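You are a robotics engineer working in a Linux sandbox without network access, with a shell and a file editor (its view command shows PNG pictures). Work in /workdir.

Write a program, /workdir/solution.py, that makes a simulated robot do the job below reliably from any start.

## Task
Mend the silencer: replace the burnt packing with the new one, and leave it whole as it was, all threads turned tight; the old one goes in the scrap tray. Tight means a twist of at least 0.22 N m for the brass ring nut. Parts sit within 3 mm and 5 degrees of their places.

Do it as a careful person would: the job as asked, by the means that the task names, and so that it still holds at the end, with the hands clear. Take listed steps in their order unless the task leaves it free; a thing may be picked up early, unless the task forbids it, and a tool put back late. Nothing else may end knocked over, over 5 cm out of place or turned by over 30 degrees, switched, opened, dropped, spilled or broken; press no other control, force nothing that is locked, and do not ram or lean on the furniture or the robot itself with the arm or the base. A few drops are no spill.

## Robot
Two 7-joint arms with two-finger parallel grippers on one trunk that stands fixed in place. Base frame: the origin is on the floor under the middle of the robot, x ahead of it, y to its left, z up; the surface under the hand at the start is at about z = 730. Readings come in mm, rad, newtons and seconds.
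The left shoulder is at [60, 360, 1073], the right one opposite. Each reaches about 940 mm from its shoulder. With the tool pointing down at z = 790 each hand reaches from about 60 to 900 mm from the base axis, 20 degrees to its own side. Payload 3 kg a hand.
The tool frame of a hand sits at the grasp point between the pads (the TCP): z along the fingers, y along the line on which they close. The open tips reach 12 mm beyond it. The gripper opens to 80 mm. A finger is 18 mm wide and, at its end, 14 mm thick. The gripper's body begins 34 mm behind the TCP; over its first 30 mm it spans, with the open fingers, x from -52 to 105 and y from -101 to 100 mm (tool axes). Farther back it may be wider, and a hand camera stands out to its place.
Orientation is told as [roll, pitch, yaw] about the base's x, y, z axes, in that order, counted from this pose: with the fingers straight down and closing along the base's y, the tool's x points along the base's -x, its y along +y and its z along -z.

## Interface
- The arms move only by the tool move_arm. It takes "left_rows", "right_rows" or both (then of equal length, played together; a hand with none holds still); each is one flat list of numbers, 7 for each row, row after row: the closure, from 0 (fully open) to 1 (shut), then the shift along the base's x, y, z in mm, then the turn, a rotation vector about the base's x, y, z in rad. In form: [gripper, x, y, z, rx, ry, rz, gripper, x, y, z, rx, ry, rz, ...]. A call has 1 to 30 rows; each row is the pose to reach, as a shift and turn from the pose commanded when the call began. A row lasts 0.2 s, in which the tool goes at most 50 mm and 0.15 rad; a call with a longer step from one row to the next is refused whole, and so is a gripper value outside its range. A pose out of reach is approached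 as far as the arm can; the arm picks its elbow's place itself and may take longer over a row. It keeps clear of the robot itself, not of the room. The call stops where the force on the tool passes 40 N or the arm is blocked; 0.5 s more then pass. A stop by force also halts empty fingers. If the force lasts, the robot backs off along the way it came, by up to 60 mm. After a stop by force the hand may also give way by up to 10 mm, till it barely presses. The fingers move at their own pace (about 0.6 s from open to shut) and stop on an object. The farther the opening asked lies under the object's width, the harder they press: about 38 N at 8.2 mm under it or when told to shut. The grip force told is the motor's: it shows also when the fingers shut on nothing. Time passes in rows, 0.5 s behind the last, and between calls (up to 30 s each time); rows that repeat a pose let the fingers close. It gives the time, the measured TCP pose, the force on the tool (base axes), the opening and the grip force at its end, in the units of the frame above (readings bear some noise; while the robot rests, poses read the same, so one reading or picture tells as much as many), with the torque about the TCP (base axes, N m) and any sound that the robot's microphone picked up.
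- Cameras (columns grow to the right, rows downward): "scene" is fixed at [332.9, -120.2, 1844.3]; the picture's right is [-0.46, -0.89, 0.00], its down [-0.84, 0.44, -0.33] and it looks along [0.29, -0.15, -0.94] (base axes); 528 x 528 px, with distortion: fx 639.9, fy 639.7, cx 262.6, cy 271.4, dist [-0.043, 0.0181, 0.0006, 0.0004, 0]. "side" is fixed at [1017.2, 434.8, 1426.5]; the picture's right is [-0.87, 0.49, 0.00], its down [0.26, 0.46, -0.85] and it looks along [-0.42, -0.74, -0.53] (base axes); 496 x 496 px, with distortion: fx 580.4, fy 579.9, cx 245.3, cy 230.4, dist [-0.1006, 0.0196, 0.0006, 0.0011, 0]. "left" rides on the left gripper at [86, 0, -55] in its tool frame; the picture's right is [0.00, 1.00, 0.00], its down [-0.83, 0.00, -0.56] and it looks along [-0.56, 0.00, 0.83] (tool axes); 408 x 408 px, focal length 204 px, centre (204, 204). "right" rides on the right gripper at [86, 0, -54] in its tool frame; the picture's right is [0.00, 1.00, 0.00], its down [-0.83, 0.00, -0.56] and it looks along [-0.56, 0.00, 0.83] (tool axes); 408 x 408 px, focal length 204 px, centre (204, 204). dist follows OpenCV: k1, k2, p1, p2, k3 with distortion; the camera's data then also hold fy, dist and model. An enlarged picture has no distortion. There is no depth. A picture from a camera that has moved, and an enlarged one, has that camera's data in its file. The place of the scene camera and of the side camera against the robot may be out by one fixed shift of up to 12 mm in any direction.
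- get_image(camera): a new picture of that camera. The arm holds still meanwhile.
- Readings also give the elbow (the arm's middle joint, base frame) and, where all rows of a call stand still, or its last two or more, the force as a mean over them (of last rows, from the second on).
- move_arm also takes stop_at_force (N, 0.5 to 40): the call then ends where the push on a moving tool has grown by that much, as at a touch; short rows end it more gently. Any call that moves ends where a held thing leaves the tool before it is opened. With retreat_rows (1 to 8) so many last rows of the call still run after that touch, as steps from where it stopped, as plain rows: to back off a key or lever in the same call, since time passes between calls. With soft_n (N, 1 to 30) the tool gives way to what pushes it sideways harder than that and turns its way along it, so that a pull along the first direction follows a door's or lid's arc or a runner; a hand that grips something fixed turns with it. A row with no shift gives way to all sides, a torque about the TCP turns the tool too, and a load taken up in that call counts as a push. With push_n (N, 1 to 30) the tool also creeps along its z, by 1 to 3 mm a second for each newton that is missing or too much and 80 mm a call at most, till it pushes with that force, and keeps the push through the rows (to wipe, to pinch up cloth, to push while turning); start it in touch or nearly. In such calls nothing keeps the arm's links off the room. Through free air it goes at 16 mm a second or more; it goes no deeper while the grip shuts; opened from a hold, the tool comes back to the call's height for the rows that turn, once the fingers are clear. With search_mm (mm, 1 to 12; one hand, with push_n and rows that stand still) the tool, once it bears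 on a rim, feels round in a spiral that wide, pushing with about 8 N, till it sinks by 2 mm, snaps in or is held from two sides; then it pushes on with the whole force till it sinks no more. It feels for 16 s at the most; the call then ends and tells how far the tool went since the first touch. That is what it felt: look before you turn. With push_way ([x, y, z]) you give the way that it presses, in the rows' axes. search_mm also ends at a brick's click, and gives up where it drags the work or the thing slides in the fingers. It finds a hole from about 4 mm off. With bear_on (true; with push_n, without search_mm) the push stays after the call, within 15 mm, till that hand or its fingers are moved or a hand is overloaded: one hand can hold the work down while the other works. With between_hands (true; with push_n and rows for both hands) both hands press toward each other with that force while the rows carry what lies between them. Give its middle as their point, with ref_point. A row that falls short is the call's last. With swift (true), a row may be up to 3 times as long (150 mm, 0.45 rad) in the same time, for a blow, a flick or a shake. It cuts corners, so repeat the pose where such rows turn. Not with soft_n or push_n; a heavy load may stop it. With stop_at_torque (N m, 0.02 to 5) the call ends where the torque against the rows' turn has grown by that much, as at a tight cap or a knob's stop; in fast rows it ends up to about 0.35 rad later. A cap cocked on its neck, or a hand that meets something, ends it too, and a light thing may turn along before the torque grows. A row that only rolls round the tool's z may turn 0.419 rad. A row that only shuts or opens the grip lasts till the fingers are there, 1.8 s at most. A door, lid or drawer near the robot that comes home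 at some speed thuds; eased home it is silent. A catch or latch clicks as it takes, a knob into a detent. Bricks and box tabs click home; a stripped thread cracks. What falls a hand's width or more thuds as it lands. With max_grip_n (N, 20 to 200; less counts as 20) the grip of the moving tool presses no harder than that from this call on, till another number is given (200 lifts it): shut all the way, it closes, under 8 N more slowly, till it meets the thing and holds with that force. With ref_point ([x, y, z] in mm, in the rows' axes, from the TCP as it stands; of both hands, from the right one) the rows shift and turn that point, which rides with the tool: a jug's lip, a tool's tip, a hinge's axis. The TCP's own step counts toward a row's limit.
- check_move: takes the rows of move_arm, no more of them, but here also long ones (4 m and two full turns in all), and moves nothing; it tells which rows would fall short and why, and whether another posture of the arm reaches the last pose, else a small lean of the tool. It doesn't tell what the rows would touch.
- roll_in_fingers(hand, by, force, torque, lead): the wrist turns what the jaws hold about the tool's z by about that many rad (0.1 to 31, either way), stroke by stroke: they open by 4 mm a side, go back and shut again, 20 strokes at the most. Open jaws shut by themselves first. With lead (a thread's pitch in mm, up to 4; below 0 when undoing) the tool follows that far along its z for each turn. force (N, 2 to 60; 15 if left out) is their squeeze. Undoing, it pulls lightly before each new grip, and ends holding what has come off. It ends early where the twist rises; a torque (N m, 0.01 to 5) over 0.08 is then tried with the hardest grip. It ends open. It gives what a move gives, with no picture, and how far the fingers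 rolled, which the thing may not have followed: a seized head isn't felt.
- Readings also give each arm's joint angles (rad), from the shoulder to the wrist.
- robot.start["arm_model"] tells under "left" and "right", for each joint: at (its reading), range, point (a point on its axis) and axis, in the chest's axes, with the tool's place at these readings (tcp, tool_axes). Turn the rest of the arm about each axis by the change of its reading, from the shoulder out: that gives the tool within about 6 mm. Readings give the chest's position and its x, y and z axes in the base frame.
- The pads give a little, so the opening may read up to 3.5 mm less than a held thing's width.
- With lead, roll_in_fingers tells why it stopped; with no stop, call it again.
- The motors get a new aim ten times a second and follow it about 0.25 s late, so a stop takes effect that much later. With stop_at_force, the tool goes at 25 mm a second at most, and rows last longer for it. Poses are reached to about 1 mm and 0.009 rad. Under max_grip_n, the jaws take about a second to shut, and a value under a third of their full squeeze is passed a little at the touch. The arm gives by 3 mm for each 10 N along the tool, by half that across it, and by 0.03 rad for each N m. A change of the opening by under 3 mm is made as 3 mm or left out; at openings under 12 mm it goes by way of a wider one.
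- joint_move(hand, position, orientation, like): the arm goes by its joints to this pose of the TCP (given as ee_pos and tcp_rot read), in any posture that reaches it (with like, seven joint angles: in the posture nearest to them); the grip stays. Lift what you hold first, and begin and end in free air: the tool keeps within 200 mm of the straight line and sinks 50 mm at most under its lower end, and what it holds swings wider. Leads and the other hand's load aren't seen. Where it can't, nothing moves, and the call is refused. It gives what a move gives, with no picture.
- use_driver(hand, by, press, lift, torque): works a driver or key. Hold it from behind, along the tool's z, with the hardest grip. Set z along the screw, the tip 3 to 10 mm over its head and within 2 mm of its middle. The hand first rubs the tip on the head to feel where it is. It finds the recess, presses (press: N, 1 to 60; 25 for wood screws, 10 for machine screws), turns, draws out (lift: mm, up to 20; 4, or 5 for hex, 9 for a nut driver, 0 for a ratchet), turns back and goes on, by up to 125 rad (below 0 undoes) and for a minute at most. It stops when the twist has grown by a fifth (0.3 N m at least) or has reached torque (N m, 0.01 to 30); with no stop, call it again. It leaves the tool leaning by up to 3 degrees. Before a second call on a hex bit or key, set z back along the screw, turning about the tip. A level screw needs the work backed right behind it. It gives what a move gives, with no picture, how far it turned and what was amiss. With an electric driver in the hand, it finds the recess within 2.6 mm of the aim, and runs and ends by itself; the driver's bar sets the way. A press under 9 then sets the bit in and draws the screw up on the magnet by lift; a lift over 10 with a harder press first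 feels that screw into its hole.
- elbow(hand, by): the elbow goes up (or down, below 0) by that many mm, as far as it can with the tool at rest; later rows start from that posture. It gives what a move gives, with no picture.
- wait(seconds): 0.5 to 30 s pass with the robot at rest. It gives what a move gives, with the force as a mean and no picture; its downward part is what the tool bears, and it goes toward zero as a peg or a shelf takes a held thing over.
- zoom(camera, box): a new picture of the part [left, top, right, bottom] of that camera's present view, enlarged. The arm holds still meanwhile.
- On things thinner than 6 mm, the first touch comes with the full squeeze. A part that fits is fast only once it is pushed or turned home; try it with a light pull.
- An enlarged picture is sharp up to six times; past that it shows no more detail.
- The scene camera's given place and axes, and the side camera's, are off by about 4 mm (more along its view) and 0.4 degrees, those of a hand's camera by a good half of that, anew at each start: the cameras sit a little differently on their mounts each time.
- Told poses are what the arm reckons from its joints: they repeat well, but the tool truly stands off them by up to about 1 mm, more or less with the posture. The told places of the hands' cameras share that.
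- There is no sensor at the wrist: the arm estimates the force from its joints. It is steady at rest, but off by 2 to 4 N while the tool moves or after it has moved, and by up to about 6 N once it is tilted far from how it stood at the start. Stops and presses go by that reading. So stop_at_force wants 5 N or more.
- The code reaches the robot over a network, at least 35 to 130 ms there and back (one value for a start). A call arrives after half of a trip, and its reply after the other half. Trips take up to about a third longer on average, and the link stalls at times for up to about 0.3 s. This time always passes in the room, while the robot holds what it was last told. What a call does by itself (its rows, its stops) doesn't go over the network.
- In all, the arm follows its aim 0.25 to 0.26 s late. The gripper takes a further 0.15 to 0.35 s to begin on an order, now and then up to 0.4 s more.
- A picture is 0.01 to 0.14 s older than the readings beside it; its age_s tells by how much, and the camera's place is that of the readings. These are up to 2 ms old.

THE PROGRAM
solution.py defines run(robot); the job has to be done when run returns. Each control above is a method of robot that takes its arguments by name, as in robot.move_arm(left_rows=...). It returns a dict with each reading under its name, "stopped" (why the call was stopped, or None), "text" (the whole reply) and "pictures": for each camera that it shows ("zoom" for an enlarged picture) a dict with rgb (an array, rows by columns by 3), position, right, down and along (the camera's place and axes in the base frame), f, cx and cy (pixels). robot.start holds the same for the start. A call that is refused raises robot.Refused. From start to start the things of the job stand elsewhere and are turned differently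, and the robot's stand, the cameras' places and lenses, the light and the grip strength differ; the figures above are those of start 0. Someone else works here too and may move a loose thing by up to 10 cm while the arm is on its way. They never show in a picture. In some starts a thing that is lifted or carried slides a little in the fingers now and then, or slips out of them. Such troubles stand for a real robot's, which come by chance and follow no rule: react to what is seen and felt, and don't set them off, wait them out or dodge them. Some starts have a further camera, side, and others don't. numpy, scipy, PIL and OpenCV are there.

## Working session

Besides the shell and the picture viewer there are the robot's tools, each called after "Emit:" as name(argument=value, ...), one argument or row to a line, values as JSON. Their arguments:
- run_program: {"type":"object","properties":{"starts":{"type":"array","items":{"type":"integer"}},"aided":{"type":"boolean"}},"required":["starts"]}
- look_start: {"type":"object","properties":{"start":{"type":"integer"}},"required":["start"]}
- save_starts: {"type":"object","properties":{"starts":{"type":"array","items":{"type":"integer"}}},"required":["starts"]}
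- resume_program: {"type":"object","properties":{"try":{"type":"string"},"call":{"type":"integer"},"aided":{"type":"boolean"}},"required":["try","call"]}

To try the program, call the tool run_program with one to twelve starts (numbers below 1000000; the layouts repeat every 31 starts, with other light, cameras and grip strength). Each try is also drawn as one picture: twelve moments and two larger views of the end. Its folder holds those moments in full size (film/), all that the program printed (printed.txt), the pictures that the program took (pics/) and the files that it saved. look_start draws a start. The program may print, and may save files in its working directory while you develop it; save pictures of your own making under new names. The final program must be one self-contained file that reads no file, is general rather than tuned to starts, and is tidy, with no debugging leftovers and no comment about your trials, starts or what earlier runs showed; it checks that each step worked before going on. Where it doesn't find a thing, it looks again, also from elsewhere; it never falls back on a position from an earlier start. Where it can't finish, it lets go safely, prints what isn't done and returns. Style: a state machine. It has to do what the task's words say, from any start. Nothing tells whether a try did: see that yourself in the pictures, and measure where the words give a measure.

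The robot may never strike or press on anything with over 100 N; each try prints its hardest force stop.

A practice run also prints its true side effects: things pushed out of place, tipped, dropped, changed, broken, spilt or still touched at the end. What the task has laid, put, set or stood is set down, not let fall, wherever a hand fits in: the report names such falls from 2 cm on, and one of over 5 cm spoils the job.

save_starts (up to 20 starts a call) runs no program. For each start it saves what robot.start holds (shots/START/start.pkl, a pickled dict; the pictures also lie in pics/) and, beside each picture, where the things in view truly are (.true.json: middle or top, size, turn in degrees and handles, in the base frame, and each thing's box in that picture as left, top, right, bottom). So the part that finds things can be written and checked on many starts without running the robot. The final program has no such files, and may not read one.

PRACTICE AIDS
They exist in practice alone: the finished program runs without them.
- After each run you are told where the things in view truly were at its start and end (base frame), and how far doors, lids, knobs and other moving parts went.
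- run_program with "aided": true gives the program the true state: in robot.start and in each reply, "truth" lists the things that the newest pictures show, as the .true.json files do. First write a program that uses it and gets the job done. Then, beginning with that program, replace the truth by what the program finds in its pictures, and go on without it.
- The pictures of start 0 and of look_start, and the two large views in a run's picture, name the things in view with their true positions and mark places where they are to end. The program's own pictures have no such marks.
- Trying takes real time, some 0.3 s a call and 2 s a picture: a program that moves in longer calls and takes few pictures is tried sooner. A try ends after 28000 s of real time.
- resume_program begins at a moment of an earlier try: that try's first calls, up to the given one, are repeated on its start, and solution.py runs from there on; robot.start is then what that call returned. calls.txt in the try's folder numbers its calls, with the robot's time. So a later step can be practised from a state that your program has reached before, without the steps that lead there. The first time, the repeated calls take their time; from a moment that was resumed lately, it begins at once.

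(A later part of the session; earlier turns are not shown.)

```bash
cd /workdir; ls; ls dev dev/src runs; wc -l dev/src/*; cat dev/src/10_geometry.py
```

```text
dev
pics
runs
shots
solution.py
start0
dev:
common.py
e1.py
e2.py
e3.py
e4.py
e5.py
e6.py
e7.py
e8.py
m1.png
m2.png
m3.png
mont.py
src
summ.py
t.png
t1.py
t2.py
t3.py
t4.py
t5.py
t6.py
t7.py
tile.py
xlib.py

dev/src:
10_geometry.py
20_view.py
30_bench.py
40_arm.py
50_grips.py

runs:
003_start4
004_start0
005_start0
006_start0
007_start0
008_start0
009_start0
010_start1
010_start16
010_start17
010_start2
010_start27
010_start9
011_start0
012_start0
  205 dev/src/10_geometry.py
  270 dev/src/20_view.py
  227 dev/src/30_bench.py
  185 dev/src/40_arm.py
  156 dev/src/50_grips.py
 1043 total
"""Repack the silencer: nut, cap, sleeve and burnt packing off; new packing, sleeve, cap, nut on.

Lengths are in mm and angles in rad, in the base frame unless said otherwise. The file goes from
the shapes of the things over seeing, the map of the bench, the arm and the choice of grips to
the state machine that does the job.
"""
import itertools
import math
from dataclasses import dataclass, field

import cv2
import numpy as np
from scipy import ndimage
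from scipy.spatial.transform import Rotation, Slerp

UP = np.array([0.0, 0.0, 1.0])


def unit(v):
    v = np.asarray(v, float)
    return v / np.maximum(np.linalg.norm(v, axis=-1, keepdims=True), 1e-9)


def turn(rotvec):
    return Rotation.from_rotvec(rotvec).as_matrix()


def rotvec_of(matrix):
    return Rotation.from_matrix(matrix).as_rotvec()


def turn_between(a, b):
    """The least rotation that takes direction a to direction b."""
    axis = np.cross(a, b)
    size = np.linalg.norm(axis)
    return turn((axis / size if size > 1e-9 else np.eye(3)[0]) * math.atan2(size, np.dot(a, b)))


def heading(angle):
    """The level direction(s) at these angles from the base's x."""
    return np.stack([np.cos(angle), np.sin(angle), np.zeros_like(angle)], -1)


def at_height(p, z):
    return np.array([p[0], p[1], z], float)


def flat_distance(a, b):
    return np.linalg.norm(np.asarray(a)[..., :2] - np.asarray(b)[..., :2], axis=-1)


def wrap(angle, middle=0.0):
    return (angle - middle + math.pi) % (2 * math.pi) + middle - math.pi


# ---------------------------------------------------------------------------------------------
# The things. All parts are round, so a pose is a centre and an axis.
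# ---------------------------------------------------------------------------------------------

SIDE, TOP, BOTTOM = (1.0, 0.0), (0.0, 1.0), (0.0, -1.0)
CONE, UNDER_BAND = (0.27, 0.96), (0.96, -0.27)


@dataclass(frozen=True)
class Shape:
    """A body of revolution; heights count from its centre, along its axis.

    wall: from where to where it has its full radius.
    rings: its edges as (radius, height, faces); a ring shows where one of its faces, each given
    by its normal (outward, upward), looks toward the camera.
    """
    name: str
    tint: str
    radius: float
    length: float
    bore: float
    wall: tuple
    rings: tuple
    reversible: bool = True


def pipe(name, tint, radius, length, bore, chamfer, funnel):
    """A pipe whose ends are alike; chamfer and funnel are its outer and inner bevels."""
    h = length / 2
    rings = []
    for sign, end in ((1, TOP), (-1, BOTTOM)):
        bevel = (0.707, 0.707 * sign)
        rings += [(radius, sign * (h - chamfer), (SIDE, bevel if chamfer else end)),
                  (bore + funnel, sign * h, (end,))]
        if chamfer:
            rings.append((radius - chamfer, sign * h, (end, bevel)))
        if funnel:
            rings.append((bore, sign * (h - funnel), ((-0.707, 0.707 * sign),)))
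    return Shape(name, tint, radius, length, bore, (chamfer - h, h - chamfer), tuple(rings))


NUT = pipe("ring nut", "yellow", 17.9, 14.0, 10.1, 1.2, 0.0)
SLEEVE = pipe("sleeve", "steel", 28.5, 130.0, 26.5, 0.0, 0.8)
NEW = pipe("new packing", "white", 25.0, 112.0, 11.2, 1.5, 1.5)
OLD = pipe("burnt packing", "black", 25.0, 112.0, 11.2, 1.5, 1.5)
CAP = Shape("end cap", "blue", 28.5, 22.0, 11.0, (-3.0, 6.0),
            ((28.5, 6.0, (SIDE, CONE)), (28.5, -3.0, (SIDE, BOTTOM)), (11.0, 11.0, (TOP,)),
             (25.8, -9.3, (UNDER_BAND, BOTTOM)), (11.0, -11.0, (BOTTOM,))), reversible=False)

BENCH_LEVEL = 730.0  # roughly; the silencer's measured height gives it exactly

# The silencer's core tube stands on a plate. Heights count from the bench.
SEAT = {OLD: 101.0, NEW: 101.0, SLEEVE: 102.0, CAP: 170.0, NUT: 188.0}
MENDED = [NEW, SLEEVE, CAP, NUT]
TUBE_RADIUS, TUBE_TOP = 11.0, 196.0
PLATE_RADIUS, PLATE_TOP = 66.0, 16.0
COLLAR_RADIUS, COLLAR_TOP = 29.0, 45.0
PITCH, THREAD_LENGTH = 1.5, 6.0
TRAY_LENGTH, TRAY_WIDTH, TRAY_RIM, TRAY_FLOOR = 160.0, 110.0, 35.0, 4.0


@dataclass
class Pose:
    centre: np.ndarray
    axis: np.ndarray = field(default_factory=UP.copy)

    @property
    def lean(self):
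        """The angle between the axis and the vertical, whichever end is up."""
        return math.acos(min(1.0, abs(self.axis[2])))

    def moved(self, rotation, shift):
        return Pose(rotation @ self.centre + shift, rotation @ self.axis)


def half_height(shape, axes):
    """How far a shape with its axis along axes (..., 3) reaches above or below its centre."""
    rise = np.minimum(np.abs(axes[..., 2]), 1.0)
    return shape.length / 2 * rise + shape.radius * np.sqrt(1 - rise ** 2)


def facing(centres, axes, eye):
    """The eye's distance from and height along each axis, and two directions across the axis,
    the first toward the eye."""
    offset = eye - centres
    up = np.sum(offset * axes, -1)
    across = offset - up[:, None] * axes + 1e-6
    toward = unit(across)
    return np.linalg.norm(across, axis=-1), up, toward, np.cross(axes, toward)


def outline(shape, centres, axes, eye, spacing):
    """The edges of a shape in N poses as seen from eye: points, tangents and which face the eye."""
    far, up, e1, e2 = facing(centres, axes, eye)
    points, tangents, shown = [], [], []
    for radius, height, faces in shape.rings:
        count = max(8, int(2 * math.pi * radius / spacing))
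        angle = (np.arange(count) + 0.5) * 2 * math.pi / count
        cos, sin = np.cos(angle)[None, :, None], np.sin(angle)[None, :, None]
        out = cos * e1[:, None] + sin * e2[:, None]
        points.append(centres[:, None] + radius * out + height * axes[:, None])
        tangents.append(cos * e2[:, None] - sin * e1[:, None])
        toward = far[:, None] * cos[..., 0] - radius, (up - height)[:, None]
        shown.append(np.any([a * toward[0] + b * toward[1] > 0.04 * np.hypot(*toward)
                             for a, b in faces], axis=0))
    low, high = shape.wall
    count = max(1, int((high - low) / spacing))
    heights = low + (np.arange(count) + 0.5) * (high - low) / count
    cos = np.minimum(shape.radius / far, 1.0)[:, None]
    for sign in (1, -1):
        foot = centres + shape.radius * (cos * e1 + sign * np.sqrt(1 - cos ** 2) * e2)
        points.append(foot[:, None] + heights[None, :, None] * axes[:, None])
        tangents.append(np.repeat(axes[:, None], count, 1))
        shown.append(np.repeat(cos < 0.98, count, 1))
    return np.concatenate(points, 1), np.concatenate(tangents, 1), np.concatenate(shown, 1)


def skin(shape, centres, axes, eye):
    """Points (N, M, 3) that the eye sees in the shape's own colour: on its wall and near end."""
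    _, up, e1, e2 = facing(centres, axes, eye)
    spots = [(0.85 * shape.radius, angle, np.full(len(up), height))
             for angle in (-0.8, 0.0, 0.8) for height in np.linspace(*shape.wall, 6)[1:-1]]
    if shape.radius - shape.bore > 5:
        spots += [((shape.radius + shape.bore) / 2, angle, np.sign(up) * 0.45 * shape.length)
                  for angle in np.arange(8) * math.pi / 4]
    return np.stack([centres + radius * (math.cos(angle) * e1 + math.sin(angle) * e2)
                     + height[:, None] * axes for radius, angle, height in spots], 1)


def behind_box(points, eye, low, high):
    """Whether a box hides the points from the eye."""
    ray = points - eye
    ray = np.where(np.abs(ray) < 1e-9, 1e-9, ray)
    a, b = (np.asarray(low) - eye) / ray, (np.asarray(high) - eye) / ray
    enter, leave = np.minimum(a, b).max(-1), np.maximum(a, b).min(-1)
    return (enter < leave) & (enter < 1) & (leave > 0)


def behind_post(points, eye, post):
    """Whether an upright cylinder (x, y, radius, foot, top) hides the points from the eye."""
    x, y, radius, foot, top = post
    ray, start = points - eye, eye[:2] - (x, y)
    a = np.maximum(np.sum(ray[..., :2] ** 2, -1), 1e-9)
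    b = ray[..., :2] @ start
    root = np.sqrt(np.maximum(b * b - a * (start @ start - radius ** 2), 0))
    rise = np.where(np.abs(ray[..., 2]) < 1e-9, 1e-9, ray[..., 2])
    c, d = (foot - eye[2]) / rise, (top - eye[2]) / rise
    enter = np.maximum((-b - root) / a, np.minimum(c, d))
    leave = np.minimum((-b + root) / a, np.maximum(c, d))
    return (enter < leave) & (enter < 0.999) & (leave > 0)
```

```bash
cd /workdir; cat dev/src/20_view.py
```

```text
# ---------------------------------------------------------------------------------------------
# Seeing
# ---------------------------------------------------------------------------------------------

# Tones are (brightness, red over green, blue over green) on a log scale. A tint is the range of
# tones that a thing has, counted from the tone of the bench in the same camera.
TINTS = {
    "bench": ((-1.2, -0.08, -0.08), (1.0, 0.058, 0.058)),
    "blue": ((-1.5, -1.0, 0.28), (1.5, 0.03, 1.5)),
    "yellow": ((-1.2, 0.10, -2.0), (1.5, 0.46, -0.22)),
    "red": ((-1.5, 0.42, -0.10), (1.5, 2.0, 0.30)),
    "white": ((-0.1, 0.085, -0.08), (2.0, 0.24, 0.12)),
    "black": ((-2.5, 0.13, -0.10), (-0.3, 0.36, 0.20)),
    "steel": ((-0.7, -0.02, 0.03), (0.7, 0.30, 0.17)),
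}
TINT_SOFTNESS = np.array([0.3, 0.04, 0.04])
USUAL_BENCH_TONE = np.array([4.45, -0.14, -0.16])


class View:
    """A picture with its camera. hand: (TCP, tool axes, opening) if the camera rides on one."""

    def __init__(self, picture, hand=None, mount=np.zeros(6), bench_tone=USUAL_BENCH_TONE):
        rgb = np.asarray(picture["rgb"], np.float32)
        self.size = np.array(rgb.shape[1::-1])
        self.focal = np.array([picture["f"], picture.get("fy", picture["f"])], float)
        self.middle = np.array([picture["cx"], picture["cy"]], float) - 0.5
        self.dist = picture.get("dist")
        self.hand = hand
        axes = np.array([picture[k] for k in ("right", "down", "along")], float).T
        self.told = np.array(picture["position"], float), Rotation.from_matrix(axes).as_matrix()
        self.set_mount(mount)
        red, green, blue = np.moveaxis(np.log(rgb + 14), -1, 0)
        self.tones = np.dstack([(red + green + blue) / 3, 0.9 * (red - green), 0.9 * (blue - green)])
        self.smooth = cv2.GaussianBlur(self.tones, (0, 0), 1.2)
        self.bench_tone = bench_tone

    def find_bench_tone(self):
        """The tone of the green that lies before the robot; None if too little of it shows."""
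        x, y = np.mgrid[450:950:8, -650:650:8].reshape(2, -1)
        points = np.column_stack([x, y, np.full(len(x), BENCH_LEVEL)])
        pixels = self.project(points)
        tones = sample(self.smooth, pixels)[self.shows(points, pixels)]
        tones = tones[(np.abs(tones[:, 1] - tones[:, 2]) < 0.3) & (tones[:, 1] + tones[:, 2] < -0.15)]
        if len(tones) < 200:
            return None
        green = tones[:, 1] + tones[:, 2]
        return np.median(tones[green < np.percentile(green, 20) + 0.07], 0)

    def set_mount(self, mount):
        """Correct the told camera by a shift and a turn, in tool axes for a hand camera."""
        tool = np.eye(3) if self.hand is None else self.hand[1]
        self.eye = self.told[0] + tool @ mount[:3]
        self.axes = turn(tool @ mount[3:]) @ self.told[1]

    def project(self, points):
        local = (points - self.eye) @ self.axes
        xy = local[..., :2] / np.maximum(local[..., 2:], 1.0)
        if self.dist is not None:
            k1, k2, p1, p2 = self.dist[:4]
            x, y = np.clip(xy[..., 0], -1, 1), np.clip(xy[..., 1], -1, 1)
            r2 = x * x + y * y
            gain = 1 + k1 * r2 + k2 * r2 * r2
            xy = np.stack([x * gain + 2 * p1 * x * y + p2 * (r2 + 2 * x * x),
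                           y * gain + 2 * p2 * x * y + p1 * (r2 + 2 * y * y)], -1)
        return xy * self.focal + self.middle

    def scale_at(self, point):
        """Pixels per mm."""
        return self.focal[0] / max((point - self.eye) @ self.axes[:, 2], 20.0)

    def shows(self, points, pixels, posts=()):
        """Whether points are in the picture and hidden neither by the hand nor by the posts."""
        shown = np.all((pixels > 2) & (pixels < self.size - 3), -1)
        shown &= (points - self.eye) @ self.axes[:, 2] > 15
        if self.hand is not None:
            tcp, tool, opening = self.hand
            local, eye = (points - tcp) @ tool, (self.eye - tcp) @ tool
            local[..., 1] = np.abs(local[..., 1])
            half = opening / 2
            for low, high in (((-10, half - 1.5, -12), (10, half + 16, 13)),
                              ((-12, half + 2, -40), (12, half + 30, -6)),
                              ((-60, -110, -120), (22, 110, -33))):
                shown &= ~behind_box(local, eye, low, high)
        for post in posts:
            shown &= ~behind_post(points, self.eye, post)
        return shown

    def edges(self, shape, centres, axes, spacing, posts=()):
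        """Outline points, their pixels, the edges' normals in the picture, and which show."""
        points, tangents, shown = outline(shape, centres, axes, self.eye, spacing)
        pixels = self.project(points)
        along = unit(self.project(points + 0.2 * tangents) - pixels)
        normals = np.stack([-along[..., 1], along[..., 0]], -1)
        return points, pixels, normals, shown & self.shows(points, pixels, posts)

    def tint(self, name, points, posts=(), hidden=0.0):
        """How well the picture has this tint (0 to 1) where it shows the points."""
        pixels = self.project(points)
        low, high = TINTS[name]
        tones = sample(self.smooth, pixels) - self.bench_tone
        inside = np.clip(np.minimum(tones - low, high - tones) / TINT_SOFTNESS + 0.5, 0, 1).min(-1)
        return np.where(self.shows(points, pixels, posts), inside, hidden)

    def tint_share(self, shape, centres, axes, posts=()):
        """For N poses, the share of what shows of the shape that has its tint."""
        tint = self.tint(shape.tint, skin(shape, centres, axes, self.eye), posts, np.nan)
        return np.nansum(tint, 1) / np.maximum(np.sum(~np.isnan(tint), 1), 0.4 * tint.shape[1])

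    def edge_share(self, shape, centres, axes, posts=()):
        """For N poses, roughly the share of the outline that lies on edges."""
        _, pixels, normals, shown = self.edges(shape, centres, axes, shape.radius / 2.5, posts)
        across = sample(self.smooth, pixels + normals) - sample(self.smooth, pixels - normals)
        along = normals[..., ::-1] * (1, -1)
        along = sample(self.smooth, pixels + along) - sample(self.smooth, pixels - along)
        across, along = (np.linalg.norm(d * (1, 2, 2), axis=-1) for d in (across, along))
        strength = np.maximum(across - along, 0) / (across + 0.06)
        return np.sum(strength * shown, 1) / np.maximum(shown.sum(1), 0.3 * shown.shape[1])


def sample(image, pixels):
    """The image's values at pixel positions (..., 2)."""
    flat = pixels.reshape(-1, 2).astype(np.float32)
    flat = np.vstack([flat, np.zeros((-len(flat) % 1024, 2), np.float32)]).reshape(-1, 1024, 2)
    values = cv2.remap(image, flat, None, cv2.INTER_LINEAR, borderMode=cv2.BORDER_REPLICATE)
    count = pixels.size // 2
    return values.reshape(-1, *image.shape[2:])[:count].reshape(pixels.shape[:-1] + image.shape[2:])


STRIP = 48


def edge_strips(view, shape, pose, reach, posts):
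    """Edge strength on a strip across each outline point, and how a change of the pose
    (shift, turn) or of the camera's mount (shift, turn) moves the point along its strip."""
    scale = view.scale_at(pose.centre)
    points, pixels, normals, shown = (
        a[0] for a in view.edges(shape, pose.centre[None], pose.axis[None], 2.0, posts))
    points, pixels, normals = points[shown], pixels[shown], normals[shown]
    if not len(points):
        return np.zeros((0, 2 * STRIP + 1)), np.zeros((0, 12)), 1.0
    step = max(0.5, reach * scale / STRIP)
    across = np.arange(-STRIP, STRIP + 1)[None, :, None, None] * step
    along = np.linspace(-1, 1, 7)[None, None, :, None] * max(2.0, 0.9 * scale)
    tangents = normals[:, ::-1] * (1, -1)
    grid = pixels[:, None, None] + across * normals[:, None, None] + along * tangents[:, None, None]
    blur = max(1.0, 1.1 / step)
    slope = ndimage.gaussian_filter1d(sample(view.tones, grid).mean(2), blur, axis=1, order=1)
    strength = np.linalg.norm(slope, axis=-1) * blur
    strength /= strength + 2.5 * np.median(strength) + 0.004
    gradient = np.stack([np.sum((view.project(points + 0.1 * e) - pixels) * normals, -1)
                         for e in np.eye(3)], -1) * 10 / step
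    tool = np.eye(3) if view.hand is None else view.hand[1]
    motion = np.hstack([gradient, np.cross(points - pose.centre, gradient),
                        -gradient @ tool, -np.cross(points - view.eye, gradient) @ tool])
    return strength, motion, step


def read_strips(strength, offsets):
    """Strip values at offsets (K, M) from the strips' middles."""
    where = np.clip(offsets + STRIP, 0, 2 * STRIP - 1e-3)
    index = where.astype(int)
    rows = np.arange(len(strength))
    return strength[rows, index] + (where - index) * (strength[rows, index + 1] - strength[rows, index])


def spread(shift, tilt=(0, 0, 0), axes=np.eye(3), mount=(0,) * 6):
    """The doubt about a pose, as rows of (shift, turn, mount shift, mount turn)."""
    rows = np.zeros((12, 12))
    rows[:3, :3] = (axes * shift).T
    rows[3:6, 3:6] = (axes * tilt).T
    rows[6:, 6:] = np.diag(mount)
    return rows[np.abs(rows).sum(1) > 0]


@dataclass
class Fit:
    pose: Pose
    support: float
    count: int
    mount: np.ndarray


def fit(sights, pose, doubt, mount=None):
    """Lay outlines on the edges of the pictures.

    sights: (view, shape, the shape's height over pose.centre, posts that may hide it).
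    Fit.support is the share of the outline that lies on an edge.
    """
    random = np.random.default_rng(0)
    mount = np.zeros(6) if mount is None else mount.copy()
    total = np.zeros(len(doubt))
    lever = max(shape.length / 2 + abs(height) for _, shape, height, _ in sights)
    wide = 2.5 * max(np.linalg.norm(doubt * np.repeat([1, lever, 1, 150], 3), axis=1))
    support, count = 0.0, 0
    for reach, width in ((wide + 2, 1.0), (wide / 3 + 1.5, 0.25), (1.5, 0.0), (1.5, 0.0)):
        strips = []
        for view, shape, height, posts in sights:
            part = Pose(pose.centre + height * pose.axis, pose.axis)
            strength, motion, _ = edge_strips(view, shape, part, reach, posts)
            motion[:, 3:6] += np.cross(height * pose.axis, motion[:, :3])
            strips.append((strength, motion))
        strength = np.vstack([s for s, _ in strips])
        motion = np.vstack([m for _, m in strips]) @ doubt.T
        count = len(strength)
        if count < 12:
            return Fit(pose, 0.0, count, mount)
        if width:
            best = search_strips(strength, motion, total, width, random)
        else:
            best, support = settle_strips(strength, motion, total)
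        total += best
        change = best @ doubt
        pose = Pose(pose.centre + change[:3], turn(change[3:6]) @ pose.axis)
        if doubt[:, 6:].any():
            mount += change[6:]
            for view, *_ in sights:
                view.set_mount(mount)
    return Fit(pose, support, count, mount)


def search_strips(strength, motion, total, width, random):
    """The change, in units of the doubt, that puts most of the outline on edges."""
    strength = strength - ndimage.gaussian_filter1d(strength, 8, axis=1)
    trials = random.normal(size=(1500, len(total))) * width
    trials[0] = 0
    for blur in (3.0, 2.2, 1.5, 1.0, 0.7, 0.5):
        smooth = ndimage.gaussian_filter1d(strength, blur, axis=1)
        scores = read_strips(smooth, trials @ motion.T).mean(1) - 0.001 * np.sum((trials + total) ** 2, 1)
        elite = trials[np.argsort(-scores)[:30]]
        stiffness = motion.T @ motion / len(motion) / blur ** 2 + np.eye(len(total)) / (0.4 * width) ** 2
        noise = random.normal(size=(690, len(total))) @ np.linalg.cholesky(np.linalg.inv(stiffness)).T
        trials = np.vstack([elite, np.tile(elite, (23, 1)) + noise])
    return elite[0]


def settle_strips(strength, motion, total):
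    """Least squares on each strip's nearest edge; also gives the share of points that have one."""
    left, middle, right = strength[:, :-2], strength[:, 1:-1], strength[:, 2:]
    peak = (middle > left) & (middle >= right) & (middle > 0.42)
    places = np.arange(1 - STRIP, STRIP) + (right - left) / np.maximum(2 * (2 * middle - left - right), 1e-6)
    rows = np.arange(len(strength))
    change = np.zeros(len(total))
    for width in (3.5, 2.5, 2.0, 2.0):
        misses = places - (motion @ change)[:, None]
        weights = peak * middle ** 2 * np.exp(-0.5 * np.minimum(misses / width, 8) ** 2)
        nearest = weights.argmax(1)
        weighted = motion * weights[rows, nearest, None] / 8
        change = np.linalg.solve(weighted.T @ motion + np.eye(len(total)),
                                 weighted.T @ places[rows, nearest] - total)
    return change, float(np.mean(peak[rows, nearest] & (np.abs(misses[rows, nearest]) < 3)))


def likely_poses(view, shape, centres, axes, posts=(), count=4):
    """The best few of many poses, by tint and edges; no two of them are at the same place."""
    tint = np.concatenate([view.tint_share(shape, centres[i:i + 20000], axes[i:i + 20000], posts)
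                           for i in range(0, len(centres), 20000)] or [[]])
    keep = np.argsort(-tint)[:min(12000, np.sum(tint > 0.3))]
    if not len(keep):
        return []
    centres, axes = centres[keep], axes[keep]
    scores = tint[keep] * view.edge_share(shape, centres, axes, posts)
    found = []
    while len(found) < count and scores.max() > 0.1:
        best = scores.argmax()
        found.append(Pose(centres[best], axes[best]))
        scores[flat_distance(centres, centres[best]) < 0.6 * shape.radius] = 0
    return found
```

```bash
cd /workdir; cat dev/src/30_bench.py
```

```text
# ---------------------------------------------------------------------------------------------
# The bench: where it is bare, what stands on it, and how high the hand has to stay above it
# ---------------------------------------------------------------------------------------------

CELL = 3.0
CORNER = np.array([150.0, -900.0])
CELLS = np.stack(np.meshgrid(np.arange(CORNER[0], 1200, CELL), np.arange(CORNER[1], 900, CELL),
                             indexing="ij"), -1)
LOW_CLUTTER, TALL_CLUTTER, CLUTTER_SLOPE = 60.0, 300.0, 4.0


def lookup(grid, points):
    """A grid's values under points (..., 2 or 3)."""
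    index = ((points[..., :2] - CORNER) / CELL + 0.5).astype(np.int32)
    return grid[np.clip(index[..., 0], 0, grid.shape[0] - 1), np.clip(index[..., 1], 0, grid.shape[1] - 1)]


def distance_to(mask):
    return ndimage.distance_transform_edt(~mask) * CELL


def near_segment(a, b, radius):
    """The cells within radius of the line from a to b."""
    a, span = np.asarray(a)[:2], np.asarray(b)[:2] - np.asarray(a)[:2]
    share = np.clip((CELLS - a) @ span / max(span @ span, 1e-9), 0, 1)
    return flat_distance(CELLS, a + share[..., None] * span) < radius


@dataclass
class Tray:
    centre: np.ndarray
    along: np.ndarray

    def depth_of(self, points):
        """How far inside the rim points lie."""
        offset = points[..., :2] - self.centre[:2]
        return np.minimum(TRAY_LENGTH / 2 - np.abs(offset @ self.along[:2]),
                          TRAY_WIDTH / 2 - np.abs(offset @ np.cross(UP, self.along)[:2]))


class Bench:
    def __init__(self):
        self.level = BENCH_LEVEL
        self.foot = None  # where the tube's axis meets the bench
        self.tray = None
        self.stack = [OLD, SLEEVE, CAP, NUT]  # what is on the tube, from the bottom up
        self.poses = {}
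        self.bare = np.zeros(CELLS.shape[:2], bool)
        self.inland = np.zeros(CELLS.shape[:2])
        self.clutter = np.full(CELLS.shape[:2], TALL_CLUTTER, np.float32)

    def set_foot(self, foot):
        self.foot, self.level = foot, foot[2]
        self.poses.update({part: self.seat(part) for part in self.stack})

    def seat(self, part):
        return Pose(self.foot + SEAT[part] * UP)

    def on_tube(self, pose):
        return bool(flat_distance(pose.centre, self.foot) < 15)

    def seated(self, part):
        """Whether a part of the stack is where it belongs; the nut may be anywhere on its thread."""
        pose = self.poses[part]
        above = pose.centre[2] - self.level - SEAT[part]
        return (above < 2.2 + THREAD_LENGTH * (part is NUT) and pose.lean < 0.07
                and (part.reversible or pose.axis[2] > 0))

    def note(self, part, pose):
        """Enter where a part is; None if that isn't known."""
        self.poses.pop(part, None)
        if part in self.stack:
            self.stack.remove(part)
        if pose is not None:
            self.poses[part] = pose
            if self.on_tube(pose):
                self.stack.append(part)
                self.stack.sort(key=lambda p: self.poses[p].centre[2] + p.length / 2)

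    def in_tray(self, part):
        pose = self.poses.get(part)
        return (pose is not None and part not in self.stack and self.tray.depth_of(pose.centre) > 20
                and pose.centre[2] - half_height(part, pose.axis) < self.level + TRAY_FLOOR + 8)

    def posts(self, but):
        """The upright things that may hide a part from a camera."""
        posts = [(*self.foot[:2], TUBE_RADIUS - 0.5, self.level, self.level + TUBE_TOP),
                 (*self.foot[:2], 24.0, self.level, self.level + COLLAR_TOP)]
        for part, pose in self.poses.items():
            if part is not but and pose.lean < 0.3 and not (part is SLEEVE and but in self.stack[:1]):
                low, high = pose.centre[2] + np.array(part.wall)
                posts.append((*pose.centre[:2], part.radius - 0.5, low, high))
        return posts

    def places(self, step, around=None, within=math.inf):
        """A grid of points on the bench's plane."""
        x, y = np.mgrid[300:1150:step, -850:850:step].reshape(2, -1)
        points = np.column_stack([x, y, np.full(len(x), self.level)])
        return points if around is None else points[flat_distance(points, around) < within]

    def likely_feet(self, view):
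        """Where a view seems to show the silencer: nut over cap over sleeve over a red plate."""
        feet = self.places(3)
        feet = feet[view.tint("yellow", feet + (14, 0, TUBE_TOP)) > 0.3]
        axes = np.tile(UP, (len(feet), 1))
        ring = heading(np.arange(16) * math.pi / 8)

        def share(tint, radius, height):
            return view.tint(tint, feet[:, None] + radius * ring + height * UP).mean(1)

        wall = skin(SLEEVE, feet + SEAT[SLEEVE] * UP, axes, view.eye)
        scores = (share("yellow", 14, TUBE_TOP) * share("blue", 24, SEAT[CAP] + 6)
                  * share("red", 40, 8) * (share("bench", 80, 0) + 0.05)
                  * (1 - view.tint("red", wall).mean(1)) * (1 - view.tint("blue", wall).mean(1)))
        found = []
        while len(found) < 3 and len(feet) and scores.max() > 0.01:
            found.append(feet[scores.argmax()])
            scores[flat_distance(feet, found[-1]) < 40] = 0
        return found

    def likely_poses(self, view, part, around=None, within=math.inf, upright=False):
        """Where a view seems to show a part that stands or lies on the bench."""
        places = self.places(4 if part is NUT else 5, around, within)
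        places = places[(lookup(self.inland, places) > 0)
                        & (flat_distance(places, self.foot) > part.radius + 15)]
        axes = [UP] if part.reversible else [UP, -UP]
        if not upright:
            axes += list(heading(np.arange(12 if part.reversible else 24) * math.pi / 12))
        posts = self.posts(part)
        centres = [places + half_height(part, axis) * UP for axis in axes]
        rim = 0.7 * part.radius * heading(np.arange(3) * 2.1)
        centres = [c[view.tint(part.tint, c[:, None] + rim, posts).max(1) > 0.3] for c in centres]
        threaded = self.foot + np.outer(np.arange(SEAT[part], TUBE_TOP + part.length / 2, 2), UP)
        centres, axes = centres + [threaded, threaded], axes + [UP, UP if part.reversible else -UP]
        axes = [np.tile(axis, (len(c), 1)) for axis, c in zip(axes, centres)]
        return likely_poses(view, part, np.vstack(centres), np.vstack(axes), posts)

    def find_tray(self, view, posts=()):
        """Look for a yellow rectangle of the tray's size; whether there was one."""
        points = np.dstack([CELLS, np.full(CELLS.shape[:2], self.level + 0.8 * TRAY_RIM)])
        evidence = (2 * view.tint("yellow", points, posts, hidden=0.5) - 1).astype(np.float32)
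        offsets = np.moveaxis(np.mgrid[-38:39, -38:39], 0, -1) * CELL
        best, tray = 0.0, None
        for along in heading(np.radians(np.arange(0, 180, 3))):
            depth = Tray(np.zeros(3), along).depth_of(offsets)
            inside, around = depth > 0, (depth < 0) & (depth > -12)
            kernel = (inside / inside.sum() - around / around.sum()).astype(np.float32)
            match = cv2.filter2D(evidence, -1, kernel)
            if match.max() > best:
                best = match.max()
                tray = Tray(at_height(CELLS.reshape(-1, 2)[match.argmax()], self.level), along)
        if best > 1.0:
            self.tray = tray
        return best > 1.0

    def chart(self, views):
        """Note where the views show bare bench, and bound the height of everything else."""
        points = np.dstack([CELLS, np.full(CELLS.shape[:2], self.level)])
        for view in views:
            steep = view.eye[2] - self.level > 0.6 * flat_distance(points, view.eye)
            self.bare |= ndimage.binary_opening(steep & (view.tint("bench", points) > 0.5), iterations=2)
        known = self.bare | near_segment(self.foot, self.foot, PLATE_RADIUS + 8)
        if self.tray is not None:
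            known |= self.tray.depth_of(CELLS) > -10
        for part, pose in self.poses.items():
            known |= near_segment(pose.centre, pose.centre, part.radius + 8)
        labels, _ = ndimage.label(distance_to(distance_to(known) > 7) > 7)
        known = labels == lookup(labels, self.foot)
        self.inland = distance_to(~ndimage.binary_fill_holes(distance_to(distance_to(known) > 45) > 45))
        self.bare |= known

        # Between the robot and the bench's front edge there is only air.
        bearing = np.round(np.degrees(np.arctan2(CELLS[..., 1], CELLS[..., 0]))).astype(int) + 90
        reach = np.linalg.norm(CELLS, axis=-1)
        edge = np.full(181, np.inf)
        np.minimum.at(edge, bearing[known], reach[known])
        depth = distance_to(known | (reach < np.where(np.isinf(edge), 0, edge)[bearing] + CELL))
        wide = distance_to(depth > 45) < 60
        self.clutter = np.minimum(CLUTTER_SLOPE * depth, np.where(wide, TALL_CLUTTER, LOW_CLUTTER))
        self.clutter = self.clutter.astype(np.float32)

    def heights(self, margin, but=None, tube_margin=None):
        """The top of what stands within margin of each cell, leaving one part out."""
        size = 2 * round(margin / CELL) + 1
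        grid = cv2.dilate(self.clutter, cv2.getStructuringElement(cv2.MORPH_ELLIPSE, (size, size)))
        if self.tray is not None:
            depth = self.tray.depth_of(CELLS)
            grid[(depth > -margin) & (grid < TRAY_FLOOR)] = TRAY_FLOOR
            grid[(np.abs(depth - 2) < margin + 4) & (grid < TRAY_RIM)] = TRAY_RIM
        tube_margin = margin if tube_margin is None else tube_margin
        blocks = [(self.foot, self.foot, radius + tube_margin, top) for radius, top in (
            (PLATE_RADIUS, PLATE_TOP), (COLLAR_RADIUS, COLLAR_TOP), (TUBE_RADIUS, TUBE_TOP))]
        for part, pose in self.poses.items():
            if part is not but:
                span = pose.axis * max(part.length / 2 - part.radius / 2, 0)
                radius = part.radius + (tube_margin if part in self.stack else margin)
                blocks.append((pose.centre - span, pose.centre + span, radius,
                               pose.centre[2] + half_height(part, pose.axis) - self.level))
        for a, b, radius, top in blocks:
            grid[near_segment(a, b, radius) & (grid < top)] = top
        return grid + self.level

    def parking_places(self, part, shoulder):
        """(place, cost) of the best few bare places for a part: near the silencer and in easy
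        reach, but away from the bench's edges and from whatever the hand could knock."""
        heights = self.heights(0, part) - self.level
        places = self.places(12, self.foot, 400)
        room, from_tall = (lookup(distance_to(heights > top), places) for top in (1, 70))
        inland, reach = lookup(self.inland, places), flat_distance(places, shoulder)
        costs = (0.1 * flat_distance(places, self.foot) + 0.3 * np.maximum(130 - inland, 0)
                 + 0.5 * np.maximum(125 - from_tall, 0) + 0.6 * np.maximum(part.radius + 55 - room, 0)
                 + 0.3 * np.maximum(reach - 740, 0) + 0.3 * np.maximum(480 - reach, 0))
        costs[(inland < 55) | (room < part.radius + 12)] = np.inf
        found = []
        while len(found) < 4 and np.isfinite(costs.min()):
            found.append((places[costs.argmin()], costs.min()))
            costs[flat_distance(places, found[-1][0]) < 45] = np.inf
        return found

    def tray_places(self, part):
        """(place, cost) of the free places on the tray's floor."""
        room = distance_to(self.heights(0, part) > self.level + TRAY_FLOOR + 1)
        places = [(self.tray.centre + shift * self.tray.along + TRAY_FLOOR * UP, abs(shift))
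                  for shift in (0, -28, 28)]
        return [(place, cost) for place, cost in places if lookup(room, place) > part.radius + 5]
```

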